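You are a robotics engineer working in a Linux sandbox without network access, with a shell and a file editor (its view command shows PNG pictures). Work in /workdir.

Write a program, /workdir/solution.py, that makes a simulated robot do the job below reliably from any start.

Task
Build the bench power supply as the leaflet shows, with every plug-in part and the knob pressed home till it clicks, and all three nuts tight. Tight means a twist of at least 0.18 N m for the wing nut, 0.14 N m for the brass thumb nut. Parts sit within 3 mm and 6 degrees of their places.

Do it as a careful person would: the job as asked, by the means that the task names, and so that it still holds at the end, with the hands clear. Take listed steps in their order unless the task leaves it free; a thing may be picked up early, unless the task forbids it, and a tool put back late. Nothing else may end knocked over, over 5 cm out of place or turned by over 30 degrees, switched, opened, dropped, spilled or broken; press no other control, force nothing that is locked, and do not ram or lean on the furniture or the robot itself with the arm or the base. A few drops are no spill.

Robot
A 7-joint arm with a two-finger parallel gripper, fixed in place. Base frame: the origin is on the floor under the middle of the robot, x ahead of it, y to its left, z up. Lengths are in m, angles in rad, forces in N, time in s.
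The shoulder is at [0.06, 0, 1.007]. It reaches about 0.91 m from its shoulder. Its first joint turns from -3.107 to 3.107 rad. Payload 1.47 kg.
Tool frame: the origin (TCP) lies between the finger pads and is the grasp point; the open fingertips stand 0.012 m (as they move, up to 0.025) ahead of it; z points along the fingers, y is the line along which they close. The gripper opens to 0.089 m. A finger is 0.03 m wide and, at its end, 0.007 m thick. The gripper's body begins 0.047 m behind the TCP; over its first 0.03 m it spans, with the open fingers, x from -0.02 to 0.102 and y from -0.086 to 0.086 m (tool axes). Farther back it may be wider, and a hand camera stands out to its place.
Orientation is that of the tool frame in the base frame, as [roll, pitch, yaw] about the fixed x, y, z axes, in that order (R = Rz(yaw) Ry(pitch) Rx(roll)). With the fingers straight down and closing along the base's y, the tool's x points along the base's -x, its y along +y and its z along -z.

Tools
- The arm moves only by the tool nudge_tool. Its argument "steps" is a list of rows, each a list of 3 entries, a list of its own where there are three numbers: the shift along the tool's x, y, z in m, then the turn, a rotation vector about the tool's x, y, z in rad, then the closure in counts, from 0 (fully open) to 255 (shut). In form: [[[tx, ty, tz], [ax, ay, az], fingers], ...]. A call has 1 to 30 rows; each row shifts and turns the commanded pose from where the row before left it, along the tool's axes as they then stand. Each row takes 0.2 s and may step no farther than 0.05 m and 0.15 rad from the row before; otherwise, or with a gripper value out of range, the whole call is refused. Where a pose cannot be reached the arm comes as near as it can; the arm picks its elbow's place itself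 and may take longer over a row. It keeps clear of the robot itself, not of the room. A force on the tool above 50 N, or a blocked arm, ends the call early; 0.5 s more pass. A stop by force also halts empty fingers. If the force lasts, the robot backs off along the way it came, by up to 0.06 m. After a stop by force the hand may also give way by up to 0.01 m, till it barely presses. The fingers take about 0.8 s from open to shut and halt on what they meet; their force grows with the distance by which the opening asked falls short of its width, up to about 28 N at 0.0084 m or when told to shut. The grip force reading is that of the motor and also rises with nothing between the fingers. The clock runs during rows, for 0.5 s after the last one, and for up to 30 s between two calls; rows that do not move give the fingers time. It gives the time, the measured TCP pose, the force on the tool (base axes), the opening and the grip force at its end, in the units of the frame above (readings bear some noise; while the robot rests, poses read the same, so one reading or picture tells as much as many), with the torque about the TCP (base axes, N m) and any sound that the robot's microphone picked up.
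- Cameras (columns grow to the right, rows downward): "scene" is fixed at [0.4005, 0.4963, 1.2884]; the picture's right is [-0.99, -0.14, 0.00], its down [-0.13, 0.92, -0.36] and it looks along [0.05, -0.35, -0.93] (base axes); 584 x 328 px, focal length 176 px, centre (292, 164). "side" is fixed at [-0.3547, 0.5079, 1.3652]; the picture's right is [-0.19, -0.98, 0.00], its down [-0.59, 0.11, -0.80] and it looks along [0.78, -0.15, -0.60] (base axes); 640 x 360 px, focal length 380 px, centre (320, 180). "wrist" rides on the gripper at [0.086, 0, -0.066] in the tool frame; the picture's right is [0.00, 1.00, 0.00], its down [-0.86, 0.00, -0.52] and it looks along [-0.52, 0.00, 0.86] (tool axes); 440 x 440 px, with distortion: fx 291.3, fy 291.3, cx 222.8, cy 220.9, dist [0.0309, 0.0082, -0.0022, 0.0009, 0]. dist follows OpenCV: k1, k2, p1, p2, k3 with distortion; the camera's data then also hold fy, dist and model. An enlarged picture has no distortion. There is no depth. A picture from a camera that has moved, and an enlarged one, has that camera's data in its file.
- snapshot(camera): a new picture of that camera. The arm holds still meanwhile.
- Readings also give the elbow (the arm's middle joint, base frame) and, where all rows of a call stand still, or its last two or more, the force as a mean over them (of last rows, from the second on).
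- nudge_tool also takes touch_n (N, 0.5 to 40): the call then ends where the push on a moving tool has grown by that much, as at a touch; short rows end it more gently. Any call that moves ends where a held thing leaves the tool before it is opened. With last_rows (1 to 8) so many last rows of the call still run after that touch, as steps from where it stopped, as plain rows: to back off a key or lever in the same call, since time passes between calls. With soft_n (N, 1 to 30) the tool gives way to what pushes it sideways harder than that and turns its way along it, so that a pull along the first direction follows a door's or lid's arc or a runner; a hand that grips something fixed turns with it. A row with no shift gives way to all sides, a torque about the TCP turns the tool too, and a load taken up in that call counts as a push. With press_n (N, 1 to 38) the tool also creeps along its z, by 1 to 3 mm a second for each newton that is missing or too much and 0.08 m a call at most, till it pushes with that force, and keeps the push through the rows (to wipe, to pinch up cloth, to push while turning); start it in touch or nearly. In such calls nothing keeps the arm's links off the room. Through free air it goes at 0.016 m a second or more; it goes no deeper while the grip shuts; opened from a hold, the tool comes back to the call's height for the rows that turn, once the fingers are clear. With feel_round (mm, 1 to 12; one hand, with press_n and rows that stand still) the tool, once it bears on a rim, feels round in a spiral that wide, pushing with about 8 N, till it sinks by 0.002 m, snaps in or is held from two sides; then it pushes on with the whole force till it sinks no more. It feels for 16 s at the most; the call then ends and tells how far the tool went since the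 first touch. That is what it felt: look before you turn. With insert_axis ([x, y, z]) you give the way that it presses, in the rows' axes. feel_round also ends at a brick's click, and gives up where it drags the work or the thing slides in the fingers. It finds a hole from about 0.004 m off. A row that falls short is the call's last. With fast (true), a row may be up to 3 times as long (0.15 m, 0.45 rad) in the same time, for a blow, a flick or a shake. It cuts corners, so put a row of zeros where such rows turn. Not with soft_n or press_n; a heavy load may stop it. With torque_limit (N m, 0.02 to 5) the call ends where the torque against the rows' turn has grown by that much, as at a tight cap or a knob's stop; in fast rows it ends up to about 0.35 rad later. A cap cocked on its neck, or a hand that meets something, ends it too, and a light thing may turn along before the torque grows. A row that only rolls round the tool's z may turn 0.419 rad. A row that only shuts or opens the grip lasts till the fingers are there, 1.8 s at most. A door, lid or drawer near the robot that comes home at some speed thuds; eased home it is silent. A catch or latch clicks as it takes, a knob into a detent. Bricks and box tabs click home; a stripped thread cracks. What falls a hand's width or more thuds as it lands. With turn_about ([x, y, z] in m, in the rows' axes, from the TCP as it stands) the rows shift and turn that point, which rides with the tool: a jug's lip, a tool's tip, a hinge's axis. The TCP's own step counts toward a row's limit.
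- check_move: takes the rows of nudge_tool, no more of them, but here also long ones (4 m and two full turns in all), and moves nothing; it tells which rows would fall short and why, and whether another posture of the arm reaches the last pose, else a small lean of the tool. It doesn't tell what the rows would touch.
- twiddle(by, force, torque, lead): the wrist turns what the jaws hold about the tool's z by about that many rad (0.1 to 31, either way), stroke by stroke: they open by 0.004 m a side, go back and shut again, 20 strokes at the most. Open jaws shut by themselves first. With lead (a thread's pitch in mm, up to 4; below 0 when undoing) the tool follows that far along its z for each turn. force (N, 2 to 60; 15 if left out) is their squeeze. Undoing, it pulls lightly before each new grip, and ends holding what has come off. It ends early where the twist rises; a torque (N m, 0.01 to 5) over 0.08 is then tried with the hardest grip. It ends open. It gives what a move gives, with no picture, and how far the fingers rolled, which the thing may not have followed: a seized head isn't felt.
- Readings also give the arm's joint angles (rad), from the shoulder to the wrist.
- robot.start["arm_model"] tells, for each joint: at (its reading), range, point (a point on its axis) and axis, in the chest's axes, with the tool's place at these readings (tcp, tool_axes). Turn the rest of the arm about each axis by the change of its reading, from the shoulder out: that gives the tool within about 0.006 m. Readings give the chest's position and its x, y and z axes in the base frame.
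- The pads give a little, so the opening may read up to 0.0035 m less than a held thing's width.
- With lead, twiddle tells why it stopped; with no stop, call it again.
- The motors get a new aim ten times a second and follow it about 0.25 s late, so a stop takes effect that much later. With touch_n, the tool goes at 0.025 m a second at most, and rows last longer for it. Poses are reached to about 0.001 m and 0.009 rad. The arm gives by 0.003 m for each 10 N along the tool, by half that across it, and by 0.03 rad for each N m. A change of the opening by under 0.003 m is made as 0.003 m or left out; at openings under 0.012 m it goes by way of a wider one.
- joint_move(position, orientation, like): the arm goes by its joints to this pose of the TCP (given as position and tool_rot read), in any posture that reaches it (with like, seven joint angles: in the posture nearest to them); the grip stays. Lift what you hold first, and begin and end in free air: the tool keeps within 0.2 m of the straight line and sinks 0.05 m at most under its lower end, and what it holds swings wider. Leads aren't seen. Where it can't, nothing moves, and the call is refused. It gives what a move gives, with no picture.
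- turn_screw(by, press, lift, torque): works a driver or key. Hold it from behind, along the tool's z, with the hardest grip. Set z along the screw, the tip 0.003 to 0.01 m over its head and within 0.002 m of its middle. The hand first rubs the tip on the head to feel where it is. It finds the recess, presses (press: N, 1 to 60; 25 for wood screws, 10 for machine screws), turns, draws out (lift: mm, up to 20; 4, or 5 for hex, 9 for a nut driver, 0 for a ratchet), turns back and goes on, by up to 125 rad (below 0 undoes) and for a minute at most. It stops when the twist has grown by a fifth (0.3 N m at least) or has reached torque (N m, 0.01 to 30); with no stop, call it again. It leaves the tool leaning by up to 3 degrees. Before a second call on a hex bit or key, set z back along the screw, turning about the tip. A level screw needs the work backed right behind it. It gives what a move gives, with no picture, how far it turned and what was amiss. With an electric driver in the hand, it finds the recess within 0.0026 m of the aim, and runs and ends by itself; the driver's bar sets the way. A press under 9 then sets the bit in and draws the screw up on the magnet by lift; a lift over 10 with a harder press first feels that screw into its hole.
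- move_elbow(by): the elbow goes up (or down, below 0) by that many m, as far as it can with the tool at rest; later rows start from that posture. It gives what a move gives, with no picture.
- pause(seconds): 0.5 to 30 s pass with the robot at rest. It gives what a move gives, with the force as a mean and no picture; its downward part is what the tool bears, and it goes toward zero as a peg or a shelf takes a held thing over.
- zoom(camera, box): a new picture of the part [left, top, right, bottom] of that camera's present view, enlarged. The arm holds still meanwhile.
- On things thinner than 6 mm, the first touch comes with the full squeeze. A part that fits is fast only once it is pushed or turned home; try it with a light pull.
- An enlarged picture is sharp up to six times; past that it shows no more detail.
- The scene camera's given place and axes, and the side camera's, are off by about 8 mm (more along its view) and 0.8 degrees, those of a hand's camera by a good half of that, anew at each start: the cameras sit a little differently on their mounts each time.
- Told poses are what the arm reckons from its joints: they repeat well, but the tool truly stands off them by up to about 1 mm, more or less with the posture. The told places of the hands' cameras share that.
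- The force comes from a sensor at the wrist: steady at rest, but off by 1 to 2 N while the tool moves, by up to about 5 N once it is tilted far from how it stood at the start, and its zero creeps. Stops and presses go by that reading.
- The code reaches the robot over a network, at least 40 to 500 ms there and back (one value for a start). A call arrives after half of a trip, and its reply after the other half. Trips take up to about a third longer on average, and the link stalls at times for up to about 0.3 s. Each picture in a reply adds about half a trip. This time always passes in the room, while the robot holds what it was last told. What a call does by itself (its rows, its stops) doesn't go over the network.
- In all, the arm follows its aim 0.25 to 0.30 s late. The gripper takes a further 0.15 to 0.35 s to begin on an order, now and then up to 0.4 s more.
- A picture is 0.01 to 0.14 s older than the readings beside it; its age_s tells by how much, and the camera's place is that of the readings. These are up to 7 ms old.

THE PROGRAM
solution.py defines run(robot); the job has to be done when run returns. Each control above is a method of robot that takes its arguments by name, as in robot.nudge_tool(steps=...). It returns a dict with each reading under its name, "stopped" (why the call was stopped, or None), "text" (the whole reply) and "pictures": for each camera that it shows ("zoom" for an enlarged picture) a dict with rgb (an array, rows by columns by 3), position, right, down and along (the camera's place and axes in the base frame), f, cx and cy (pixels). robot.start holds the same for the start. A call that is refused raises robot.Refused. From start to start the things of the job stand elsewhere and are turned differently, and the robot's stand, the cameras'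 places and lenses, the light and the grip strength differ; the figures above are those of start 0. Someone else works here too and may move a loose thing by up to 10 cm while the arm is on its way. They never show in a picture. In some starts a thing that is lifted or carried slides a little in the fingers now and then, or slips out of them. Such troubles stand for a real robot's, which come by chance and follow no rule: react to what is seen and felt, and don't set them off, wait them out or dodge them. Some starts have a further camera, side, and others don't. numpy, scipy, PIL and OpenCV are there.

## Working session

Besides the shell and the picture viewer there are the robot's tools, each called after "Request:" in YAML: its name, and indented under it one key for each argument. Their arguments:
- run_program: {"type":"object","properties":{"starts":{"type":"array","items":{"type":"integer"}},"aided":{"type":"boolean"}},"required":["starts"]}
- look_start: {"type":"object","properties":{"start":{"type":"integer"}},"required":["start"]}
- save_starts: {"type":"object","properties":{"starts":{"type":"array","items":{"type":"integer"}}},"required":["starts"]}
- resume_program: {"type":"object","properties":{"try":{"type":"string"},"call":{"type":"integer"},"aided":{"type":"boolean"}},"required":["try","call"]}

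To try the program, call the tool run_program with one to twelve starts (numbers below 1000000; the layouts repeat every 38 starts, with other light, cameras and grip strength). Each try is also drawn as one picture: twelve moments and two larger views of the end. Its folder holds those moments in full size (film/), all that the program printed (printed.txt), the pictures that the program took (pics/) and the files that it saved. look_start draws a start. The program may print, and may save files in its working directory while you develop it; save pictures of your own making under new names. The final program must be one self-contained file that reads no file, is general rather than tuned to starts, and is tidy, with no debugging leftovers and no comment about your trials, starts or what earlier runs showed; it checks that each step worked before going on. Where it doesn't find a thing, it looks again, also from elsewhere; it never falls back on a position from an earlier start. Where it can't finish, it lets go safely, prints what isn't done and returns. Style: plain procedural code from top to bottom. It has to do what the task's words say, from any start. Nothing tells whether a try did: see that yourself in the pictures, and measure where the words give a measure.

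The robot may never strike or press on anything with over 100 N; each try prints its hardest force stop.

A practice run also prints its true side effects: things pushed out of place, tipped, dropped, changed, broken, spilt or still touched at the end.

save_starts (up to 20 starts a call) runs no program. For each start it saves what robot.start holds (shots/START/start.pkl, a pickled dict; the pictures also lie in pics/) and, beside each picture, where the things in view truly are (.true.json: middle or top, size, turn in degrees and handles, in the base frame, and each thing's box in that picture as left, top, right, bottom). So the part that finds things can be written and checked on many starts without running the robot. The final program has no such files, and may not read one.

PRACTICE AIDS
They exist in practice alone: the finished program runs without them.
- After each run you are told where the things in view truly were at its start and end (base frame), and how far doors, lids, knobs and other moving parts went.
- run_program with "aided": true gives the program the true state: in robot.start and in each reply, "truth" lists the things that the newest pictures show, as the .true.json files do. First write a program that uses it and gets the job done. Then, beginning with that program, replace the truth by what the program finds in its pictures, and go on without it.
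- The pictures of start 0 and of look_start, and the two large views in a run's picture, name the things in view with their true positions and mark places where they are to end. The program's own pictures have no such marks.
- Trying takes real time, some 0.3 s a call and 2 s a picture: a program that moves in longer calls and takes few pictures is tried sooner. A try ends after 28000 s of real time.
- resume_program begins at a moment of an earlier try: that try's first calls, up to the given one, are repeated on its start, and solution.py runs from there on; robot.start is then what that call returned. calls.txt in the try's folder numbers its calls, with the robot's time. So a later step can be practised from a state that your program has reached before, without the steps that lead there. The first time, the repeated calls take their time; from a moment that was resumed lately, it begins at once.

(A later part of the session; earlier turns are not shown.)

```bash
cd /workdir; cat src/c_edges.py src/d_find.py
```

```text
# ---------------------------------------------------------------- fitting a shape to edges

def project(view, points):
    """Pixels and depths of points of the bench frame."""
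    local = (points - view['camera'][:3, 3]) @ view['camera'][:3, :3]
    depth = np.maximum(local[..., 2], 1.0)
    return local[..., :2] * (view['f'] / depth)[..., None] + view['centre'], depth


def within(view, pixels, border=0):
    height, width = view['rgb'].shape[:2]
    return ((pixels >= border) & (pixels <= np.array([width, height]) - 1 - border)).all(-1)


def outline(shape, pose, view, screens=()):
    """The shape's edge points that the view sees: indices, places in the shape's frame."""
    rows = shape['edges']
    eye = apply(inverse(pose), view['camera'][:3, 3])
    rays = unit(eye - rows[:, :3])
    first, second, fillet = rows[:, 6:9], rows[:, 9:12], rows[:, 12:13]
    facing_a, facing_b = np.sum(rays * first, 1), np.sum(rays * second, 1)
    bend = np.sum(first * second, 1)
    rim = facing_a * facing_b < 0
    crease = (np.minimum(facing_a, facing_b) > 0.12) & (bend < 0.85)
    end_on = np.abs(np.sum(rays * rows[:, 3:6], 1)) > 0.97
    outward = unit(np.cross(rows[:, 3:6], rays))
    outward *= np.sign(np.sum(outward * (first + second), 1))[:, None]
    outward[~rim] = unit(first + second)[~rim]
    points = rows[:, :3] + rows[:, 14:17] + fillet * (outward - (first + second) / (1 + bend)[:, None])
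    seen = np.where((rim | crease) & ~end_on)[0]
    seen = seen[within(view, project(view, apply(pose, points[seen]))[0], 4)]
    seen = seen[~hidden(shape['solids'], rows[seen, :3], eye)]
    seen = seen[~hidden(screens, apply(pose, rows[seen, :3]), view['camera'][:3, 3])]
    return seen, points[seen]


def match_edges(shape, pose, view, reach, screens=()):
    """For each edge point, the nearest clear edge of the picture within reach (mm)."""
    seen, points = outline(shape, pose, view, screens)
    if len(seen) == 0:
        return None
    pixels, depth = project(view, apply(pose, points))
    ahead = project(view, apply(pose, points + shape['edges'][seen, 3:6]))[0] - pixels
    scale = view['f'] / np.median(depth)
    along = unit(ahead)
    across = along[:, ::-1] * [-1, 1]
    span = max(2.5, reach * scale)
    pitch = max(0.7, span / 14)
    steps = np.arange(-int(span / pitch) - 2, int(span / pitch) + 3) * pitch
    line = pixels[:, None] + across[:, None] * steps[None, :, None]
    picture = view['smooth'] if pitch > 1.5 else view['tone']
    profile = sum(cv2.remap(picture, (line + along[:, None] * side).astype('f4'), None,
                            cv2.INTER_LINEAR, borderMode=cv2.BORDER_REPLICATE)
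                  for side in np.array([-1, 0, 1]) * max(1.2, 0.3 * scale)) / 3
    slope = np.linalg.norm(profile[:, 2:] - profile[:, :-2], axis=2) / (2 * pitch)
    left, middle, right = slope[:, :-2], slope[:, 1:-1], slope[:, 2:]
    strength = middle / (middle + 6.0) * ((middle >= left) & (middle > right) & (middle > 1.5))
    best = np.argmax(strength * np.exp(-0.5 * (steps[2:-2] / (0.75 * span)) ** 2), 1)
    left, middle, right, strength = (a[np.arange(len(best)), best]
                                     for a in (left, middle, right, strength))
    fraction = 0.5 * (left - right) / np.minimum(left - 2 * middle + right, -1e-6)
    offset = steps[2:-2][best] + np.clip(fraction, -0.5, 0.5) * pitch
    return dict(view=view, seen=seen, points=points, across=across, scale=scale,
                found=pixels + across * offset[:, None], strength=strength,
                length=shape['edges'][seen, 13] * np.linalg.norm(ahead, axis=1) / scale)


def misfit(match, pose):
    """How far (mm) the edges found lie beside the edges of the shape at this pose."""
    pixels = project(match['view'], apply(pose, match['points']))[0]
    return np.sum((pixels - match['found']) * match['across'], 1) / match['scale']


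def solve(errors, weights, size, reach, prior):
    """Robust Gauss-Newton; prior(x) gives extra errors that are not down-weighted."""
    x = np.zeros(size)
    probes = np.eye(size) * 1e-5
    error, extra = errors(x), prior(x)
    slopes = np.array([errors(p) - error for p in probes]).T / 1e-5
    extra_slopes = np.array([prior(p) - extra for p in probes]).T / 1e-5
    for width in (1.0, 0.6, 0.4, 0.3, 0.25):
        w = weights / (1 + ((error + slopes @ x) / (width * reach)) ** 2) ** 2
        x = -np.linalg.solve(slopes.T @ (slopes * w[:, None]) + extra_slopes.T @ extra_slopes,
                             slopes.T @ (w * error) + extra_slopes.T @ extra)
    return x


def fit_edges(shape, pose, views, reaches=(2.5, 1.5, 1.0, 0.6, 0.5), screens=(), belief=None):
    """Refines a pose; belief(pose) gives errors for what else is known about it."""
    damping = np.array([1, 1, 1, 10, 10, 10]) * 0.25
    for reach in reaches:
        matches = [match_edges(shape, pose, v, reach, [*screens, *v['screens']]) for v in views]
        matches = [m for m in matches if m]
        if not matches:
            break
        step = solve(
            lambda x: np.concatenate([misfit(m, pose @ twist(x)) for m in matches]),
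            np.concatenate([m['strength'] * m['length'] for m in matches]), 6, reach,
            lambda x: np.r_[x * damping, belief(pose @ twist(x)) if belief else []])
        pose = pose @ twist(step)
    return pose


def edge_support(shape, pose, views, screens=()):
    """The length (mm) of the shape's edges that the views confirm, and the length in view."""
    confirmed = total = 0.0
    for view in views:
        m = match_edges(shape, pose, view, 0.6, [*screens, *view['screens']])
        if m:
            near = np.exp(-0.5 * (misfit(m, pose) / max(0.3, 0.8 / m['scale'])) ** 2)
            confirmed += np.sum(m['length'] * near * np.minimum(1, m['strength'] / 0.4))
            total += m['length'].sum()
    return confirmed, total


def edge_share(shape, pose, views, screens=()):
    confirmed, length = edge_support(shape, pose, views, screens)
    return confirmed / (length + 1)


def as_seen(shape, pose, view):
    """The shape with its edges moved to where the view shows them; faint ones count for less."""
    match, rows = match_edges(shape, pose, view, 0.6, view['screens']), shape['edges'].copy()
    clear = match['strength'] > 0.3
    depth = project(view, apply(pose, match['points']))[1]
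    offsets = -misfit(match, pose) * match['scale'] * depth / view['f'] * clear
    rows[match['seen'], 14:17] += offsets[:, None] * match['across'] @ view['camera'][:3, :2].T @ pose[:3, :3]
    rows[match['seen'][~clear], 13] *= 0.3
    return dict(shape, edges=rows)


def scan_edges(shape, poses, shifts, view, screens=()):
    """For each pose and each shift of it, how well the shape's outline lies on edges of the picture."""
    across, down = (cv2.Sobel(view['tone'], -1, *order) / 8 for order in ((1, 0), (0, 1)))
    slopes = [np.linalg.norm(across * np.cos(a) + down * np.sin(a), axis=2) for a in np.arange(8) * np.pi / 8]
    ridges = np.array([s / (s + 5) - cv2.GaussianBlur(s / (s + 5), (0, 0), 5) for s in slopes])
    scores = np.zeros((len(poses), len(shifts)))
    for row, pose in zip(scores, poses):
        seen, points = outline(shape, pose, view, [*screens, *view['screens']])
        seen, points = seen[::len(seen) // 160 + 1], points[::len(seen) // 160 + 1]
        ahead = np.subtract(*(project(view, apply(pose, points + k * shape['edges'][seen, 3:6]))[0] for k in (1, 0)))
        way = np.round(np.arctan2(-ahead[:, 0], ahead[:, 1]) * 8 / np.pi).astype(int) % 8
        length = shape['edges'][seen, 13] * np.linalg.norm(ahead, axis=1)
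        pixels = (project(view, apply(pose, points) + shifts[:, None])[0] + 0.5).astype(int)
        x, y = np.moveaxis(np.clip(pixels, 0, np.array(ridges.shape[:0:-1]) - 1), 2, 0)
        row[:] = ridges[way, y, x] @ length / (length.sum() + 1)
    return scores


# ---------------------------------------------------------------- finding a shape by its colours

# How each material looks, from shade to gleam, in a picture where the plate is PLATE.
PLATE = np.array([125.0, 145.0, 165.0])
LOOKS = {
    'plate': [(42, 48, 53), (125, 145, 165), (160, 184, 205)],
    'mat': [(42, 58, 46), (108, 152, 128), (135, 190, 158)],
    'wood': [(75, 56, 36), (200, 159, 109), (250, 208, 150)],
    'board': [(80, 48, 20), (197, 120, 46), (222, 133, 30), (150, 88, 22), (175, 112, 64), (235, 160, 98)],
    'black': [(48, 36, 26), (12, 11, 9), (50, 50, 50), (106, 103, 103)],
    'hole': [(10, 9, 7), (40, 36, 22), (100, 96, 88)],
    'core': [(110, 42, 5), (60, 18, 3), (18, 15, 13), (88, 84, 87)],
    'white': [(66, 67, 62), (130, 125, 110), (162, 158, 147), (255, 250, 244), (310, 310, 305)],
    'ivory': [(100, 70, 40), (147, 125, 90), (230, 225, 207), (290, 288, 275), (130, 125, 105)],
    'steel': [(45, 45, 42), (120, 112, 92), (190, 180, 160), (330, 330, 330), (200, 205, 210),
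              (95, 110, 120), (50, 60, 62)],
    'red': [(65, 28, 29), (142, 38, 34), (255, 72, 60), (190, 78, 78), (255, 110, 105), (295, 190, 190)],
    'rubber': [(65, 28, 22), (188, 90, 76), (235, 130, 115)],
    'copper': [(45, 24, 12), (95, 39, 9), (193, 87, 27), (260, 165, 95)],
    'orange': [(85, 46, 30), (180, 104, 68), (150, 80, 32), (280, 165, 72), (300, 190, 95), (275, 220, 172)],
    'yellow': [(88, 74, 32), (230, 202, 110), (268, 243, 97), (305, 270, 155), (245, 236, 170)],
    'brass': [(48, 33, 8), (62, 62, 28), (90, 80, 38), (215, 162, 48), (250, 195, 66), (290, 260, 115),
              (330, 330, 270)],
    'green': [(32, 54, 35), (60, 97, 63), (110, 198, 108), (120, 202, 128), (160, 240, 170)],
    'card': [(30, 48, 26), (55, 106, 69), (95, 155, 108), (120, 165, 138)],
    'blue': [(27, 41, 58), (43, 68, 105), (66, 108, 184), (90, 132, 208), (138, 175, 238)],
    'purple': [(36, 29, 47), (75, 57, 96), (156, 104, 200), (172, 106, 220), (175, 128, 215), (215, 170, 250)],
}
MATERIALS = list(LOOKS)
BACKGROUNDS = ('wood', 'mat', 'plate', 'board')


def likelihoods(gain):
    """For 32 levels of red, green and blue, the log-likelihood of each material."""
    levels = lattice(*[np.arange(32) * 8 + 3.5] * 3)[:, [1, 0, 2]].T
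    terms = np.vstack([levels, np.sum(levels ** 2, 0), np.ones(32 ** 3)]).astype('f4')
    table = []
    for looks in LOOKS.values():
        chain = np.vstack([np.linspace(a, b, int(np.abs(np.subtract(a, b)).max() / 9) + 2)
                           for a, b in zip(looks, looks[1:])])
        chain = np.minimum(chain * gain, 252)
        spread = 5.5 + 0.03 * chain.max(1, keepdims=True)
        factors = np.c_[-2 * chain, np.ones(len(chain)), np.sum(chain ** 2, 1)] / spread ** 2
        table.append(-0.5 * (factors.astype('f4') @ terms).min(0))
    return np.maximum(np.array(table), -8)


def silhouette(view, solid):
    """The corners, in pixels, of as much of a solid as lies before the camera, or None."""
    corners = np.vstack([solid['low'], solid['high']])
    depth = (corners - view['camera'][:3, 3]) @ view['camera'][:3, 2] - 15
    front, back = depth > 0, depth <= 0
    if front.any():
        share = (depth[front, None] / (depth[front, None] - depth[back]))[..., None]
        cuts = corners[front, None] * (1 - share) + corners[back] * share
        pixels = project(view, np.vstack([corners[front], cuts.reshape(-1, 3)]))[0]
        if (pixels.max(0) > 0).all() and (pixels.min(0) < view['rgb'].shape[1::-1]).all():
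            return cv2.convexHull(np.round(pixels).astype('i4'))
    return None


def paint(view, picture, solids, value):
    for corners in (silhouette(view, solid) for solid in solids):
        if corners is not None:
            cv2.fillConvexPoly(picture, corners, value)
    return picture


def explain(view, explained, mask, colour):
    """Notes that this colour is to be expected in and round the mask."""
    at = np.flatnonzero(cv2.dilate(mask, np.ones((5, 5))))
    fits = view['table'][MATERIALS.index(colour), view['levels'].flat[at]] if colour in LOOKS else -1
    explained.flat[at] = np.maximum(explained.flat[at], fits)


def read_colours(job, view):
    """Sets the view's colour table, for the exposure that the bench's own surfaces show."""
    ground = np.full(view['rgb'].shape[:2], 255, 'u1')
    for solid in GROUND + moved(BOARD, job['board']):
        paint(view, ground, [solid], MATERIALS.index(solid['colour']))
    sight = np.zeros_like(ground)
    sight[1:-1, 1:-1] = 1
    paint(view, sight, view['screens'], 0)
    ratios = [np.ones(1)]
    for name in BACKGROUNDS:
        shown = view['tone'][::3, ::3][(ground + 1)[::3, ::3] * sight[::3, ::3] == MATERIALS.index(name) + 1]
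        ratio = shown / LOOKS[name][1] / job['cast']
        ratios.append(ratio[ratio.max(1) < 1.3 * ratio.min(1), 1])
    gain = job['cast'] * np.median(np.concatenate(ratios))
    view.update(table=likelihoods(gain), levels=(view['tone'].astype('i4') // 8) @ [1024, 32, 1],
                sight=sight, gain=gain, ground=ground)
    view['bare'] = np.where(ground == 255, -1, np.maximum(view['table'].max(0) - 2.5, -4)[view['levels']])
    for name in BACKGROUNDS:
        explain(view, view['bare'], (ground == MATERIALS.index(name)).astype('u1'), name)


def expect(job, view, solids):
    """Sets, for each pixel, how well the bench and these solids explain it."""
    if 'table' not in view:
        read_colours(job, view)
    view['explained'] = view['bare'].copy()
    for colour in {s['colour'] for s in solids}:
        mask = paint(view, np.zeros_like(view['sight']), [s for s in solids if s['colour'] == colour], 1)
        if mask.any():
            explain(view, view['explained'], mask, colour)


def evidence(view, points, materials):
    """How much each point's pixel speaks for its material, and whether it is in sight."""
    pixels = project(view, points)[0] + 0.5
    height, width = view['levels'].shape
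    at = (np.clip(pixels[..., 1], 0, height - 1).astype('i4') * width
          + np.clip(pixels[..., 0], 0, width - 1).astype('i4'))
    fits = view['table'].take(view['levels'].take(at) + materials * 32 ** 3)
    return np.maximum(fits - view['explained'].take(at), -2.5), view['sight'].take(at)


def colour_scores(shape, poses, views):
    """The evidence over the shape's silhouette at each pose, and the silhouette's area (mm2)."""
    own_points, own_areas, materials = shape['faces']
    turned = np.swapaxes(poses[:, :3, :3], 1, 2).astype('f4')
    points, areas = own_points @ turned + poses[:, None, :3, 3].astype('f4'), own_areas @ turned
    score = area = count = 0.0
    for view in views:
        rays = view['camera'][:3, 3].astype('f4') - points
        facing = np.einsum('ijk,ijk->ij', areas, rays) * view['range'] ** 2
        facing /= np.linalg.norm(rays.mean(1, keepdims=True), axis=2) ** 3
        value, in_sight = evidence(view, points, materials)
        weight = np.maximum(facing, 0) * in_sight
        if len(poses) == 1:
            eye = apply(inverse(poses[0]), view['camera'][:3, 3])
            weight *= ~hidden(shape['solids'], own_points + 0.1 * unit(own_areas), eye)
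        score, area, count = score + weight * value, area + weight, count + in_sight
    count = np.maximum(count, 1)
    return np.sum(score / count, 1), np.sum(area / count, 1)


def jiggle(poses, centre, shifts, turns):
    """Copies of each pose, shifted at random and turned at random about the shape's centre."""
    random = np.random.default_rng(int(abs(poses.sum()) * 1e3))
    poses = np.repeat(poses[:, None], 24, 1)
    sizes = random.uniform(0.2, 1, (*poses.shape[:2], 1)) * (np.arange(24) > 0)[:, None]
    spin = Rotation.from_rotvec((random.normal(size=(*poses.shape[:2], 3)) * sizes
                                 * np.radians(turns)).reshape(-1, 3)).as_matrix()
    pivots = poses[..., :3, :3] @ centre + poses[..., :3, 3]
    poses[..., :3, :3] = spin.reshape(*poses.shape[:2], 3, 3) @ poses[..., :3, :3]
    poses[..., :3, 3] = (pivots + random.normal(size=pivots.shape) * sizes * shifts
                         - poses[..., :3, :3] @ centre)
    return poses


def climb(poses, centre, score, shifts, turns, rounds=12):
    """Random hill climbing from each of the poses."""
    for size in np.geomspace(1, 0.2, rounds):
        tries = jiggle(poses, centre, np.multiply(shifts, size), np.multiply(turns, size))
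        scores = score(tries.reshape(-1, 4, 4)).reshape(len(poses), -1)
        poses = tries[np.arange(len(poses)), scores.argmax(1)]
    return poses, scores.max(1)


def resting_turns(shape):
    """One rotation for each side that the shape can rest on, the upright one first."""
    ups = [(0, 0, 1), (0, 0, -1), (0, 1, 0), (1, 0, 0), (0, -1, 0), (-1, 0, 0)]
    ups = ups[:{0: 3, 1: 6, 2: 4}[shape['symmetry']]]
    turns = [np.eye(3), turn((1, 0, 0), 180), *[swing(up, UP) for up in ups[2:]]]
    return turns[:1] + turns[2:] if shape['reversible'] else turns


def likely_places(shape, views, floor, low, high):
    """Up to four places within the bounds where the shape's main colour is seen."""
    xs, ys = np.arange(low[0], high[0], 2.0), np.arange(low[1], high[1], 2.0)
    grid = lattice(xs, ys, [0])
    grid[:, 2] = height_at(floor[0], grid) + min(shape['radius'] / 2, 14)
    total, count = np.zeros(len(grid)), 0.5
    for view in views:
        value, in_sight = evidence(view, grid, MATERIALS.index(shape['colour']))
        total, count = total + np.maximum(value, -0.3) * in_sight, count + in_sight
    heat = cv2.GaussianBlur((total / count).reshape(len(ys), len(xs)), (0, 0), min(shape['radius'] / 5, 6))
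    peaks = np.flatnonzero((heat == cv2.dilate(heat, np.ones((13, 13)))) & (heat > max(0.1, 0.3 * heat.max())))
    return grid[peaks[np.argsort(-heat.flat[peaks])[:4]]]


def seeing(views, point):
    return [v for v in views if within(v, project(v, point)[0], -30)
            and not hidden(FURNITURE, point[None], v['camera'][:3, 3])]


def resting_scores(shape, poses, views, floor):
    """The colour evidence, less a penalty for sinking into the floor or floating over it."""
    gap = np.maximum(-headroom(floor[0], poses, shape['body']), headroom(floor[1], poses, shape['hull']))
    return colour_scores(shape, poses, views)[0] - np.maximum(gap - 1, 0) * shape['radius'] * 2


def flat_poses(shape, place, views, floor):
    """The likely poses of a shape that lies flat near a place, as score, side and pose."""
    def score(poses):
        return resting_scores(shape, poses, views, floor)

    starts, sides, mark = [], [], np.array(shape.get('mark', shape['middle']))
    for side, rest in enumerate(resting_turns(shape)):
        yaws = range(0, 360, 20) if shape['symmetry'] or abs(rest[2, 2]) < 0.5 else [0]
        poses = np.array([frame(place + (x, y, 0), turn(UP, yaw) @ rest) @ frame(-mark)
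                          for yaw in yaws for x in (-6, 0, 6) for y in (-6, 0, 6)])
        poses[:, 2, 3] -= headroom(floor[0], poses, shape['body'])
        scores = score(poses).reshape(len(yaws), 9)
        best = scores.max(1)
        peaks = np.flatnonzero((best >= np.roll(best, 1)) & (best >= np.roll(best, -1)))
        for i in sorted(peaks, key=lambda i: -best[i])[:4]:
            starts.append(poses[9 * i + scores[i].argmax()])
            sides.append(side)
    poses, scores = climb(np.array(starts), mark, score, 3.0, (0, 0, 10), 7)
    return list(zip(scores, sides, poses))


def in_holder(pose):
    return pose[2, 2] > 0.95 and inside(HOLDERS, apply(pose, [(0, 0, -4)])).any()


def bearing_points(shape, pose):
    """The points that a shape may rest on; in a holder its pins bear nothing."""
    return shape['body' if in_holder(pose) else 'hull']


def at_rest(shape, pose, floor, flat):
    """A belief that the shape stays on what is under it, and with the same side up if it is flat."""
    points = bearing_points(shape, pose)
    under = height_at(floor[0], apply(pose, points))

    def belief(other):
        gap = (apply(other, points)[:, 2] - under).min()
        return np.r_[3 * gap / np.hypot(1, gap / 6), (other[2, :3] - pose[2, :3]) * 1000 * flat]
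    return belief


def merit(shape, pose, views, screens, flat=True):
    """Colour and edge evidence for a pose, as shares of what could be had, and in all."""
    score, area = np.ravel(colour_scores(shape, pose[None], views))
    colour, edges = score / (area + 1) / 2.5, edge_share(shape, pose, views, screens)
    return dict(pose=pose, area=area, colour=colour, edges=edges, flat=flat,
                total=area ** 0.6 * (colour + 0.3) * (edges if flat else edges - 0.045))


def refine(shape, start, views, floor, screens, flat):
    """The pose that a rough one leads to, lying flat or leaning."""
    def score(poses):
        return resting_scores(shape, poses, views, floor)

    pose = climb(start[None], shape['middle'], score, 2.0, (0, 0, 4) if flat else 5, 7)[0][0]
    pose = fit_edges(shape, pose, views, (1.8, 1.2, 0.9, 0.7) if flat else (3, 2.2, 1.6, 1.2, 0.9, 0.7),
                     screens, at_rest(shape, pose, floor, flat))
    return merit(shape, pose, views, screens, flat)


def leanings(shape, pose):
    """The pose, tipped by a good bit in each of four ways."""
    middle = apply(pose, shape['middle'])
    along = unit(pose[:3, 2] * [1, 1, 0] if abs(pose[2, 2]) < 0.7 else pose[:3, 0] * [1, 1, 0])
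    return [frame(middle, turn(axis, angle)) @ frame(-middle) @ pose
            for axis in (along, np.cross(UP, along)) for angle in (-24, 24)]


def floor_of(job):
    """The height of the fixed things and the fitted parts, narrowed and widened a little."""
    heights = draw_heights(job['ground'].copy(), fixtures(job) + solids_of(p for p in job['parts'] if p['done']))
    return -widen(-heights, 1.5), widen(heights, 1.5)


def near(solids, point, distance):
    return [s for s in solids if np.max(s['normals'] @ point - s['offsets']) < distance]


def rate(job, part, pose, views, flat=True):
    """What merit() makes of the part once it has been fitted from this rough pose."""
    middle = apply(pose, part['shape']['middle'])
    screens = near(FURNITURE + fixtures(job) + solids_of(others(job, part)), middle, 45)
    return refine(part['shape'], pose, seeing(views, middle) or views, job['floor'], screens, flat)


def expect_others(job, part, views):
    known = fixtures(job) + solids_of(others(job, part)) + FURNITURE
    for view in views:
        expect(job, view, known)


def find_part(job, part, views, low, high):
    """The best pose of a part within the bounds, as merit() gives it, or None."""
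    shape, found = part['shape'], []
    expect_others(job, part, views)
    for number, place in enumerate(likely_places(shape, views, job['floor'], low, high)):
        found += [(score, (number, side), pose)
                  for score, side, pose in flat_poses(shape, place, seeing(views, place) or views, job['floor'])]
    found.sort(key=lambda f: -f[0])
    chosen, tried = [], []
    for score, side, pose in found:
        if score > max(0, 0.5 * found[0][0]) and tried.count(side) < 2 and len(tried) < 9:
            chosen.append(pose)
            tried += [side] * (1 if shape['symmetry'] else 2)
    if part['pose'] is not None and seeing(views, middle_of(part)):
        chosen.append(part['pose'])
    rated = sorted((rate(job, part, pose, views) for pose in chosen), key=lambda r: -r['total'])
    for first in rated[:4]:
        if first['total'] > 0.7 * rated[0]['total'] and not (in_holder(first['pose']) and first['edges'] > 0.6):
            tipped = leanings(shape, first['pose']) if rated[0]['edges'] < 0.68 else []
            rated += [rate(job, part, pose, views, False) for pose in (first['pose'], *tipped)]
    return max(rated, key=lambda r: r['total'], default=None)
```

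```bash
cd /workdir; cat src/e_arm.py src/f_look.py
```

```text
# ---------------------------------------------------------------- the arm

class Setback(Exception):
    """A step did not work; the message says what was seen or felt."""


def arm_model(start):
    model, chest = start['arm_model'], np.array(start['chest position'])
    return dict(at=np.array(model['at']), range=np.array(model['range']),
                points=(np.array(model['point']) + chest) * 1000, axes=unit(model['axis']),
                tool=told_pose(start))


def told_pose(reply):
    return frame(np.array(reply['position']) * 1000,
                 Rotation.from_euler('xyz', reply['tool_rot']).as_matrix())


def tool_pose(job):
    return inverse(job['bench']) @ job['tool']


def shoulder(job):
    return apply(inverse(job['bench']), job['arm']['points'][0])


def forward(job, angles):
    """The tool's pose and each joint's point and axis, in the bench frame."""
    arm, pose = job['arm'], inverse(job['bench'])
    turns = Rotation.from_rotvec(arm['axes'] * (angles - arm['at'])[:, None]).as_matrix()
    points, axes = np.zeros((7, 3)), np.zeros((7, 3))
    for i, (point, rotation) in enumerate(zip(arm['points'], turns)):
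        points[i], axes[i] = apply(pose, point), pose[:3, :3] @ arm['axes'][i]
        pose = pose @ frame(point - rotation @ point, rotation)
    return pose @ arm['tool'], points, axes


def posture(job, pose, roll_limit=2.75):
    """Joint angles for the pose with the elbow up and clear of the room, or None."""
    x, y = apply(job['bench'], pose[:3, 3] - 250 * pose[:3, 2])[:2] - job['arm']['points'][0, :2]
    angles = np.array([np.arctan2(y, x), 0.0, 0.0, 1.7, 0.0, 1.2, 0.0])
    low, high = job['arm']['range'].T + [[0.08], [-0.08]]
    low[[3, 4, 6]], high[[3, 4, 6]] = (0.35, -2.2, -9), (2.8, 2.2, 9)
    now = forward(job, angles)[0]
    relative = now[:3, :3].T @ swing(pose[:3, 2], now[:3, 2]) @ pose[:3, :3]
    angles[6] = np.arctan2(relative[1, 0], relative[0, 0])
    for _ in range(30):
        now, points, axes = forward(job, angles)
        error = np.r_[(pose - now)[:3, 3] / 300, rotation_vector(pose[:3, :3] @ now[:3, :3].T)]
        if np.linalg.norm(error) < 1e-3:
            angles[6] = (angles[6] + np.pi) % (2 * np.pi) - np.pi
            links = np.vstack([np.linspace(points[3], points[5], 6), points[6]])
            clear = (links[:, 2] - 60 > height_at(job['skyline'], links)).all()
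            return angles if clear and abs(angles[6]) < roll_limit else None
        slopes = np.vstack([np.cross(axes, now[:3, 3] - points).T / 300, axes.T]) * [1, 1, 0.3, 1, 1, 1, 1]
        step = slopes.T @ np.linalg.solve(slopes @ slopes.T + 3e-4 * np.eye(6), error)
        step[2] *= 0.3
        angles = np.clip(angles + step * min(1.0, 0.5 / np.abs(step).max()), low, high)
    return None


def counts(gap):
    return int(np.clip(round(255 * (1 - gap / OPEN)), 0, 255))


def rows_through(job, poses, stride, sweep=0.14):
    rows, last = [], job['aim']
    for pose in poses:
        shift, spin = (pose - last)[:3, 3], rotation_vector(last[:3, :3].T @ pose[:3, :3])
        count = int(max(np.linalg.norm(shift) / stride, np.linalg.norm(spin) / sweep)) + 1
        for k in range(count):
            axes = last[:3, :3] @ Rotation.from_rotvec(spin * k / count).as_matrix()
            rows.append([(axes.T @ shift / count / 1000).tolist(), (spin / count).tolist(),
                         counts(job['gap'])])
        last = pose
    return rows


def listen(job, reply):
    """Takes in the readings, counts the clicks, and notices if the held part has left the fingers."""
    part = job['held']
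    job.update(reply=reply, tool=shifted(told_pose(reply), job['offset']))
    job['clicks'] += any(line.startswith('heard') and ('snap' in line or 'click' in line)
                         for line in reply['text'].splitlines())
    if part and ('left the tool' in (reply['stopped'] or '')
                 or reply['finger_gap'] * 1000 < job['move']['width'] / 2):
        lose(part, apply(tool_pose(job) @ job['in_hand'], part['shape']['middle']))
        job.update(held=None, aim=tool_pose(job))
        raise Setback(f'the {part["name"]} slipped out of the fingers')


def nudge(job, rows, **options):
    """Runs the rows and keeps track of the commanded pose; gives the reason for a stop, or None."""
    for first in range(0, len(rows), 30):
        start = job['aim']
        listen(job, job['robot'].nudge_tool(steps=rows[first:first + 30], **options))
        for shift, spin, _ in rows[first:first + 30]:
            job['aim'] = job['aim'] @ twist(np.r_[np.multiply(shift, 1000), spin])
        if job['reply']['stopped'] or 'press_n' in options:
            way = options.get('insert_axis', unit((inverse(start) @ job['aim'])[:3, 3]))
            way = job['aim'][:3, :3] @ way
            job['aim'] = shifted(job['aim'], way * ((tool_pose(job) - job['aim'])[:3, 3] @ way))
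            mend_aim(job, 0.0 if 'now the measured' in (job['reply']['stopped'] or '') else 2.0)
            return job['reply']['stopped']
    return None


def mend_aim(job, play=0.65):
    """The motors follow the aim in steps of 1 mm along the base's axes and of half a degree. Where
    the tool is further from the aim than that explains, the aim is brought nearer to it."""
    axes, error = job['bench'][:3, :3], inverse(job['aim']) @ tool_pose(job)
    shift, spin = axes @ (tool_pose(job) - job['aim'])[:3, 3], rotation_vector(error)
    shift = np.where(np.abs(shift) > play, shift - 0.4 * play * np.sign(shift), 0)
    spin *= max(0, 1 - 0.005 / np.linalg.norm(spin)) if np.linalg.norm(spin) > 0.0075 else 0
    job['aim'] = shifted(job['aim'], shift @ axes) @ twist(np.r_[0, 0, 0, spin])


def still(job, count=1):
    return [[[0, 0, 0], [0, 0, 0], counts(job['gap'])]] * count


def travel(job, *poses, stride=40.0):
    """Straight moves through free air, which have to arrive."""
    stopped = nudge(job, rows_through(job, poses, stride) + still(job))
    if stopped:
        raise Setback(f'the move was stopped: {stopped}')
    mend_aim(job, 1.2)
    if np.linalg.norm((tool_pose(job) - poses[-1])[:3, 3]) > 12:
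        raise Setback('the arm fell short of its aim')


def set_gap(job, gap):
    """Opens or shuts the fingers; gives the opening that they come to."""
    job['gap'] = gap
    nudge(job, still(job, 2))
    return job['reply']['finger_gap'] * 1000


def swing_to(job, pose, angles, splits=2):
    """A move by the joints, high over the bench; by way of its middle if the arm finds no way."""
    told = shifted(job['bench'] @ pose, -job['offset'])
    try:
        reply = job['robot'].joint_move(
            position=(told[:3, 3] / 1000).tolist(), like=angles.tolist(),
            orientation=Rotation.from_matrix(told[:3, :3]).as_euler('xyz').tolist())
    except job['robot'].Refused as refusal:
        debug('REFUSED', angles, job['reply']['joint angles'])
        if splits == 0:
            raise Setback(f'no way to the pose: {refusal}') from None
        halfway = (angles + job['reply']['joint angles']) / 2
        middle = forward(job, halfway)[0]
        middle[2, 3] = max(middle[2, 3], pose[2, 3], job['aim'][2, 3])
        swing_to(job, middle, halfway, splits - 1)
        return swing_to(job, pose, angles, splits - 1)
    listen(job, reply)
    job['aim'] = tool_pose(job) if reply['stopped'] else pose
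    if reply['stopped']:
        raise Setback(f'the move was stopped: {reply["stopped"]}')


def hand_points(job):
    gap = job['reply']['finger_gap'] * 1000
    points = [finger_points(gap, gap), BODY_POINTS]
    if job['held']:
        points.append(apply(job['in_hand'], job['held']['shape']['edges'][::4, :3]))
    return np.vstack(points)


def go(job, goal, maps):
    """Up, across and down to a pose. A load is carried low, on a straight line if the arm can."""
    angles = posture(job, goal, 2.95)
    if angles is None:
        raise Setback('the pose is out of reach')
    start, now, points = job['aim'], np.array(job['reply']['joint angles']), hand_points(job)
    count = int(max(np.linalg.norm((goal - start)[:2, 3]) / 36, np.abs(angles - now).sum() / 0.3,
                    np.abs(angles - now).max() / 0.13)) + 2
    arc = np.array([forward(job, now + (angles - now) * s)[0] for s in np.linspace(0, 1, count)])
    line = arc.copy()
    line[:, :3, 3] = np.linspace(start[:3, 3], goal[:3, 3], count)
    line[0], line[-1] = start, goal
    between = np.concatenate([[shifted(a, (b - a)[:3, 3] * s) for a, b in zip(line, line[1:])]
                              for s in (0, 0.33, 0.67, 1)])
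    if job['held'] or np.abs(angles - now).max() < 0.25:
        if headroom(maps[9.0], between, points).min() < 10:
            line[:, 2, 3] = (between[:, 2, 3] + 12 - headroom(maps[9.0], between, points)).max()
        line[1:-1, 2, 3] = np.maximum(line[1:-1, 2, 3], line[[0, -1], 2, 3].min())
        if follows(job, line):
            for leg in ([line[0]], line[1:], [goal]):
                if len(leg) > 1 or abs((leg[0] - job['aim'])[2, 3]) > 1:
                    travel(job, *leg)
            return
    lift = max(0.0, 45 - min(headroom(maps[9.0], arc, points).min(),
                             headroom(maps[9.0], between, points).min()))
    if lift > 0:
        travel(job, raised(start, lift))
    swing_to(job, raised(goal, lift), angles)
    if lift > 0:
        travel(job, goal)


def follows(job, poses):
    """Whether the arm can follow straight moves through the poses."""
    poses = poses[::-1][::len(poses) // 14 + 1][::-1]
    rows = rows_through(job, poses, 1000.0, 3.0)
    return 'would fall short' not in job['robot'].check_move(steps=rows)


# ---------------------------------------------------------------- looking

def camera_of(job, told):
    return inverse(job['bench']) @ told @ job['mount']


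def make_view(job, picture, distance):
    axes = Rotation.from_matrix(np.array([picture['right'], picture['down'], picture['along']]).T)
    told = frame(np.array(picture['position']) * 1000, axes.as_matrix())
    tone = picture['rgb'].astype('f4')
    gap = job['reply']['finger_gap'] * 1000
    return dict(rgb=picture['rgb'], f=picture['f'], told=told, range=distance, camera=camera_of(job, told),
                centre=np.array([picture['cx'], picture['cy']]) - 0.5,
                tone=cv2.GaussianBlur(tone, (0, 0), 0.7), smooth=cv2.GaussianBlur(tone, (0, 0), 1.6),
                screens=moved(finger_solids(gap), tool_pose(job)))


def look(job, target=None, radius=None):
    """An enlarged picture of the hand's camera, of all within the radius round the target."""
    lens = job['lens']
    size = lens['rgb'].shape[0]
    half, middle, distance = size / 2, np.array([size, size]) / 2, 450.0
    if target is not None:
        x, y, z = apply(inverse(tool_pose(job) @ LENS @ job['mount']), target)
        distance = float(np.linalg.norm([x, y, z]))
        half = np.clip(lens['f'] * radius * distance / z ** 2, size / 12, half)
        middle = np.clip(np.array([x, y]) * lens['f'] / z + [lens['cx'], lens['cy']], half, size - half)
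    (left, top), side = (middle - half).astype(int).tolist(), int(2 * half)
    picture = job['robot'].zoom(camera='wrist', box=[left, top, left + side, top + side])['pictures']['zoom']
    job['tool'] = shifted(job['tool'], np.array(picture['position']) * 1000 - apply(job['tool'], LENS[:3, 3]))
    return make_view(job, picture, distance)


def viewpoint(target, eye, heading, dip=8.0):
    """The tool pose that puts the camera at the eye, on the heading's side of the hand."""
    along = unit(target - eye)
    right = unit(np.cross(along, heading))
    axes = np.array([right, np.cross(along, right), along]).T @ turn((1, 0, 0), -dip)
    return frame(eye, axes) @ inverse(LENS)


def go_to_see(job, target, distance, bearing, slant, maps, heading=None):
    """Brings the camera near the wanted line of sight; bearing 0 is from beyond the target."""
    outward = unit((target - shoulder(job)) * [1, 1, 0])
    wanted = turn(UP, bearing) @ (outward * np.sin(np.radians(slant)) + UP * np.cos(np.radians(slant)))
    side = (bearing + 180) % 360 - 180
    headings = [turn(UP, yaw) @ outward
                for yaw in (np.clip(side, -110, 110) if slant > 25 else 0, np.clip(side, -50, 50), 0)]
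    for retreat in (0.0, 0.15, -0.15, 0.3, -0.3, 0.45, 0.6):
        eye = target + unit(wanted - outward * retreat) * distance
        for ahead in headings if heading is None else [heading, *headings]:
            pose = viewpoint(target, eye, ahead)
            if headroom(maps[9.0], pose, hand_points(job)) > 20 and posture(job, pose) is not None:
                go(job, pose, maps)
                return
    raise Setback('no place to look from')


def board_in(view):
    """The orange oblong's pose and the colour of the blue plate round it, or None."""
    red, green, blue = np.moveaxis(view['tone'] + 5, 2, 0)
    orange = ((red > 1.3 * green) & (green > 1.35 * blue)).astype('u1')
    plate = (blue > 1.12 * red) & (blue > 0.98 * green)
    orange = cv2.morphologyEx(orange, cv2.MORPH_CLOSE, np.ones((5, 5)))
    eye, axes = view['camera'][:3, 3], view['camera'][:3, :3]
    for contour in sorted(cv2.findContours(orange, cv2.RETR_EXTERNAL, cv2.CHAIN_APPROX_NONE)[0],
                          key=cv2.contourArea, reverse=True)[:5]:
        patch = cv2.fillConvexPoly(np.zeros_like(orange), cv2.convexHull(contour), 1)
        border = cv2.dilate(patch, np.ones((21, 21))) > cv2.dilate(patch, np.ones((7, 7)))
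        if patch.sum() < 2000 or plate[border].mean() < 0.35 or not within(view, contour, 2).all():
            continue
        rays = np.c_[(contour[:, 0] - view['centre']) / view['f'], np.ones(len(contour))] @ axes.T
        middle, sides, angle = cv2.minAreaRect((1000 * rays[:, :2] / -rays[:, 2:]).astype('f4'))
        if 1.45 < max(sides) / min(sides) < 1.75:
            drop = 1000 * (262 + 164) / sum(sides)
            place = eye + np.r_[np.array(middle) / 1000, -1] * drop
            return (frame(place, turn(UP, angle + 90 * (sides[1] > sides[0]))),
                    np.median(view['tone'][border & plate], 0))
    return None


def level(pose):
    return pose[:2, 2] * 2000


def align(job, shape, pose, views, shift, yaw):
    """Fits a level shape whose pose is known to within about this shift (mm) and yaw (degrees)."""
    for view in views:
        expect(job, view, [])
    poses, scores = climb(np.array([pose] * 4), shape['middle'], lambda p: colour_scores(shape, p, views)[0],
                          shift, (0, 0, yaw), 16)
    return fit_edges(shape, poses[scores.argmax()], views, (2, 1.5, 1, 0.8), belief=level)


def move_frame(job, change, views=()):
    """Takes a pose of the bench frame as its new origin."""
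    job['bench'], job['aim'] = job['bench'] @ change, inverse(change) @ job['aim']
    for view in views:
        view.update(screens=moved(view['screens'], inverse(change)), camera=camera_of(job, view['told']))
        view.pop('table', None)


def recognise_board(job, view, board, plate):
    """Makes the board the origin of the bench frame, if its sockets are where they belong."""
    sockets, before = job['sockets'], job['bench']
    job['cast'] = plate / PLATE / (plate / PLATE)[1]
    guesses = []
    for yaw in (0, 180):
        guess = before @ board @ frame(axes=turn(UP, yaw)) @ frame(-BOARD_MIDDLE)
        move_frame(job, inverse(job['bench']) @ guess, [view])
        pose = align(job, sockets, frame(), [view], 6.0, 1.5)
        guesses.append((merit(sockets, pose, [view], [])['colour'], guess @ pose))
    share, best = max(guesses, key=lambda g: g[0])
    debug('board', [round(g[0], 2) for g in guesses])
    move_frame(job, inverse(job['bench']) @ (best if share > 0.4 else before))
    return share > 0.4


def find_bench(job):
    """Looks round from high up till the board is seen."""
    centre = shoulder(job)
    for radius, height in ((470, 260), (380, 330), (560, 220)):
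        for bearing in (22, 60, -20, -65):
            outward = turn(UP, bearing) @ [1, 0, 0]
            eye = centre + outward * (radius - 60) + UP * height
            pose = viewpoint(centre + outward * radius - UP * 250, eye, outward)
            angles = posture(job, pose)
            if angles is None:
                continue
            lift = centre[2] + 80 - tool_pose(job)[2, 3]
            if lift > 0:
                travel(job, raised(tool_pose(job), lift))
            swing_to(job, pose, angles)
            seen = board_in(look(job))
            if seen and recognise_board(job, look(job, seen[0][:3, 3], 170), *seen):
                job['skyline'] = widen(job['ground'], 45)
                return
    raise Setback('the board is nowhere to be seen')


def fit_mount(job, views):
    """Finds the camera's error on its mount and the board's pose that make the views agree.
    Each view may also be shifted a little, as the arm's own error differs with its posture."""
    sockets = job['sockets']
    poses = [align(job, sockets, frame(), [view], 6.0, 1.0) for view in views]
    stiffness = np.r_[[0.2] * 3, [60] * 3, [0.2] * 3, [60] * 3, [2.0] * 3 * len(views)]
    for reach in (20.0, 3.0, 2.0, 2.0, 1.5, 1.0, 0.8):
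        matches = [match_edges(sockets, p, v, min(reach, 1.0), v['screens']) for p, v in zip(poses, views)]

        def placed(x):
            return [v['camera'] @ inverse(twist(x[6:12])) @ inverse(v['camera']) @ shifted(twist(x[:6]), s)
                    for v, s in zip(views, x[12:].reshape(-1, 3))]

        step = solve(lambda x: np.concatenate([misfit(m, p) for m, p in zip(matches, placed(x))]),
                     np.concatenate([m['strength'] * m['length'] for m in matches]), len(stiffness), reach,
                     lambda x: np.r_[x * stiffness, 20 * level(job['bench'] @ twist(x[:6]))])
        job['mount'] = job['mount'] @ twist(step[6:12])
        move_frame(job, twist(step[:6]), views)
        poses = [frame(shift) for shift in step[12:].reshape(-1, 3)]
    support = [edge_share(sockets, pose, [view]) for pose, view in zip(poses, views)]
    debug('calibrate', np.round(support, 2), np.round(job['mount'][:3, 3], 2), np.round(np.degrees(rotation_vector(job['mount'])), 2), np.round(job['bench'][:3, 3], 2), np.round(np.degrees(rotation_vector(job['bench'])), 2), np.round(np.linalg.norm(step[12:].reshape(-1, 3), axis=1), 2))
    return np.median(support) > 0.6 and np.median(np.abs(step[12:])) < 1.0


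def calibrate(job):
    """Looks at the board from all sides, to learn how the camera sits on its mount."""
    maps = height_maps(job)
    for distance in (290, 320, 260):
        views = []
        for bearing, slant in ((0, 0), (100, 42), (60, 30), (180, 15), (-60, 30), (-100, 42)):
            go_to_see(job, BOARD_MIDDLE, distance, bearing, slant, maps)
            views.append(look(job, BOARD_MIDDLE, 125))
        if fit_mount(job, views):
            return
    raise Setback('the views of the board do not agree')


def fit_plate(job, views):
    """Makes the plate the origin of the bench frame; the board has some play on it."""
    plate = align(job, job['holders'], frame(), views, 1.5, 1.0)
    debug('plate', np.round(plate[:3, 3], 2), np.round(np.degrees(rotation_vector(plate)), 2), round(np.divide(*edge_support(job['holders'], plate, views)), 2))
    move_frame(job, plate, views)
    job['board'] = inverse(plate)
    job['floor'] = floor_of(job)


ZONES = np.array([(-285, 100, 0), (10, 100, 0), (325, 100, 0)], float)
DESK = ((-445, -85), (520, 280))

# The order in which parts are sought, the plainest first, and the stretch of x to try first.
SEARCH = {
    'meter panel': (-110, 110),
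    **dict.fromkeys(['transformer', 'rubber pad', 'clamp disc', 'rectifier', 'yellow fuse', 'red fuse',
                     'knob', 'wing nut'], (-445, -100)),
    **dict.fromkeys(['regulator card', 'capacitor', 'purple relay', 'orange relay', 'white relay',
                     'terminal block', 'thumb nut', 'spacer'], (100, 520)),
}


def survey_views(job, middle, bearings):
    """Pictures of a third of the desk, in four tiles from each of the sides."""
    maps, views = height_maps(job), []
    for bearing in bearings:
        go_to_see(job, middle, 420, bearing, 17, maps, heading=(0, 1, 0))
        views += [look(job, middle + (x, y, 0), 108) for x in (-92, 92) for y in (-92, 92)]
    return views


def convincing(job, part, found, edges=0.45):
    """Whether what was found has the part's edges and colours, and is not in the place of another."""
    if found is None or found['edges'] < edges or found['colour'] < -0.1:
        return False
    points = apply(found['pose'], part['shape']['body'])
    solids = near(FURNITURE + solids_of(others(job, part)), points.mean(0), 100)
    return inside(solids, points, -1.0).mean() < 0.1 and height_at(job['ground'], points.mean(0)) < 1


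def note_pose(job, part, pose):
    """Notes where a loose part is; one that seems to float or sink a little is on what is under it."""
    gap = float(headroom(job['floor'][0], pose, bearing_points(part['shape'], pose)))
    part['pose'] = raised(pose, -gap if abs(gap) < 6.5 else 0)


def survey(job):
    """Finds the plate and the parts, each first on its own side and then anywhere."""
    views = [survey_views(job, middle, (-90, 90)) for middle in ZONES]
    fit_plate(job, sum(views, []))
    for anywhere in (False, True):
        for part in sorted(job['parts'], key=lambda p: list(SEARCH).index(p['name'])):
            left, right = (DESK[0][0], DESK[1][0]) if anywhere else SEARCH[part['name']]
            if part['pose'] is None:
                shown = [v for middle, some in zip(ZONES, views) if left < middle[0] < right for v in some]
                found = find_part(job, part, shown, (left, DESK[0][1]), (right, DESK[1][1]))
                debug_found('survey', job, part, found, shown)
                part['last'] = np.array([(left + right) / 2, 100, 0])
                if convincing(job, part, found):
                    note_pose(job, part, found['pose'])


def new_job(robot):
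    """All that is known about the job. The told places of the tool and of its camera differ by an
    offset; the camera's are the ones used."""
    ground = draw_heights(np.full(MAP_SIZE, DESK_TOP, 'f4'), GROUND + FURNITURE)
    lens, told = robot.start['pictures']['wrist'], told_pose(robot.start)
    offset = np.array(lens['position']) * 1000 - apply(told, LENS[:3, 3])
    return dict(robot=robot, reply=robot.start, arm=arm_model(robot.start), lens=lens, offset=offset,
                tool=shifted(told, offset), aim=shifted(told, offset), gap=OPEN, held=None, clicks=0,
                bench=frame(), board=frame(), mount=frame(), cast=np.ones(3), parts=make_parts(),
                sockets=make_shape(SOCKETS, 2.5, 3000), holders=make_shape(HOLDERS, 2.0, 1500),
                ground=ground, skyline=np.full(MAP_SIZE, -1e4, 'f4'), felt=[])
```

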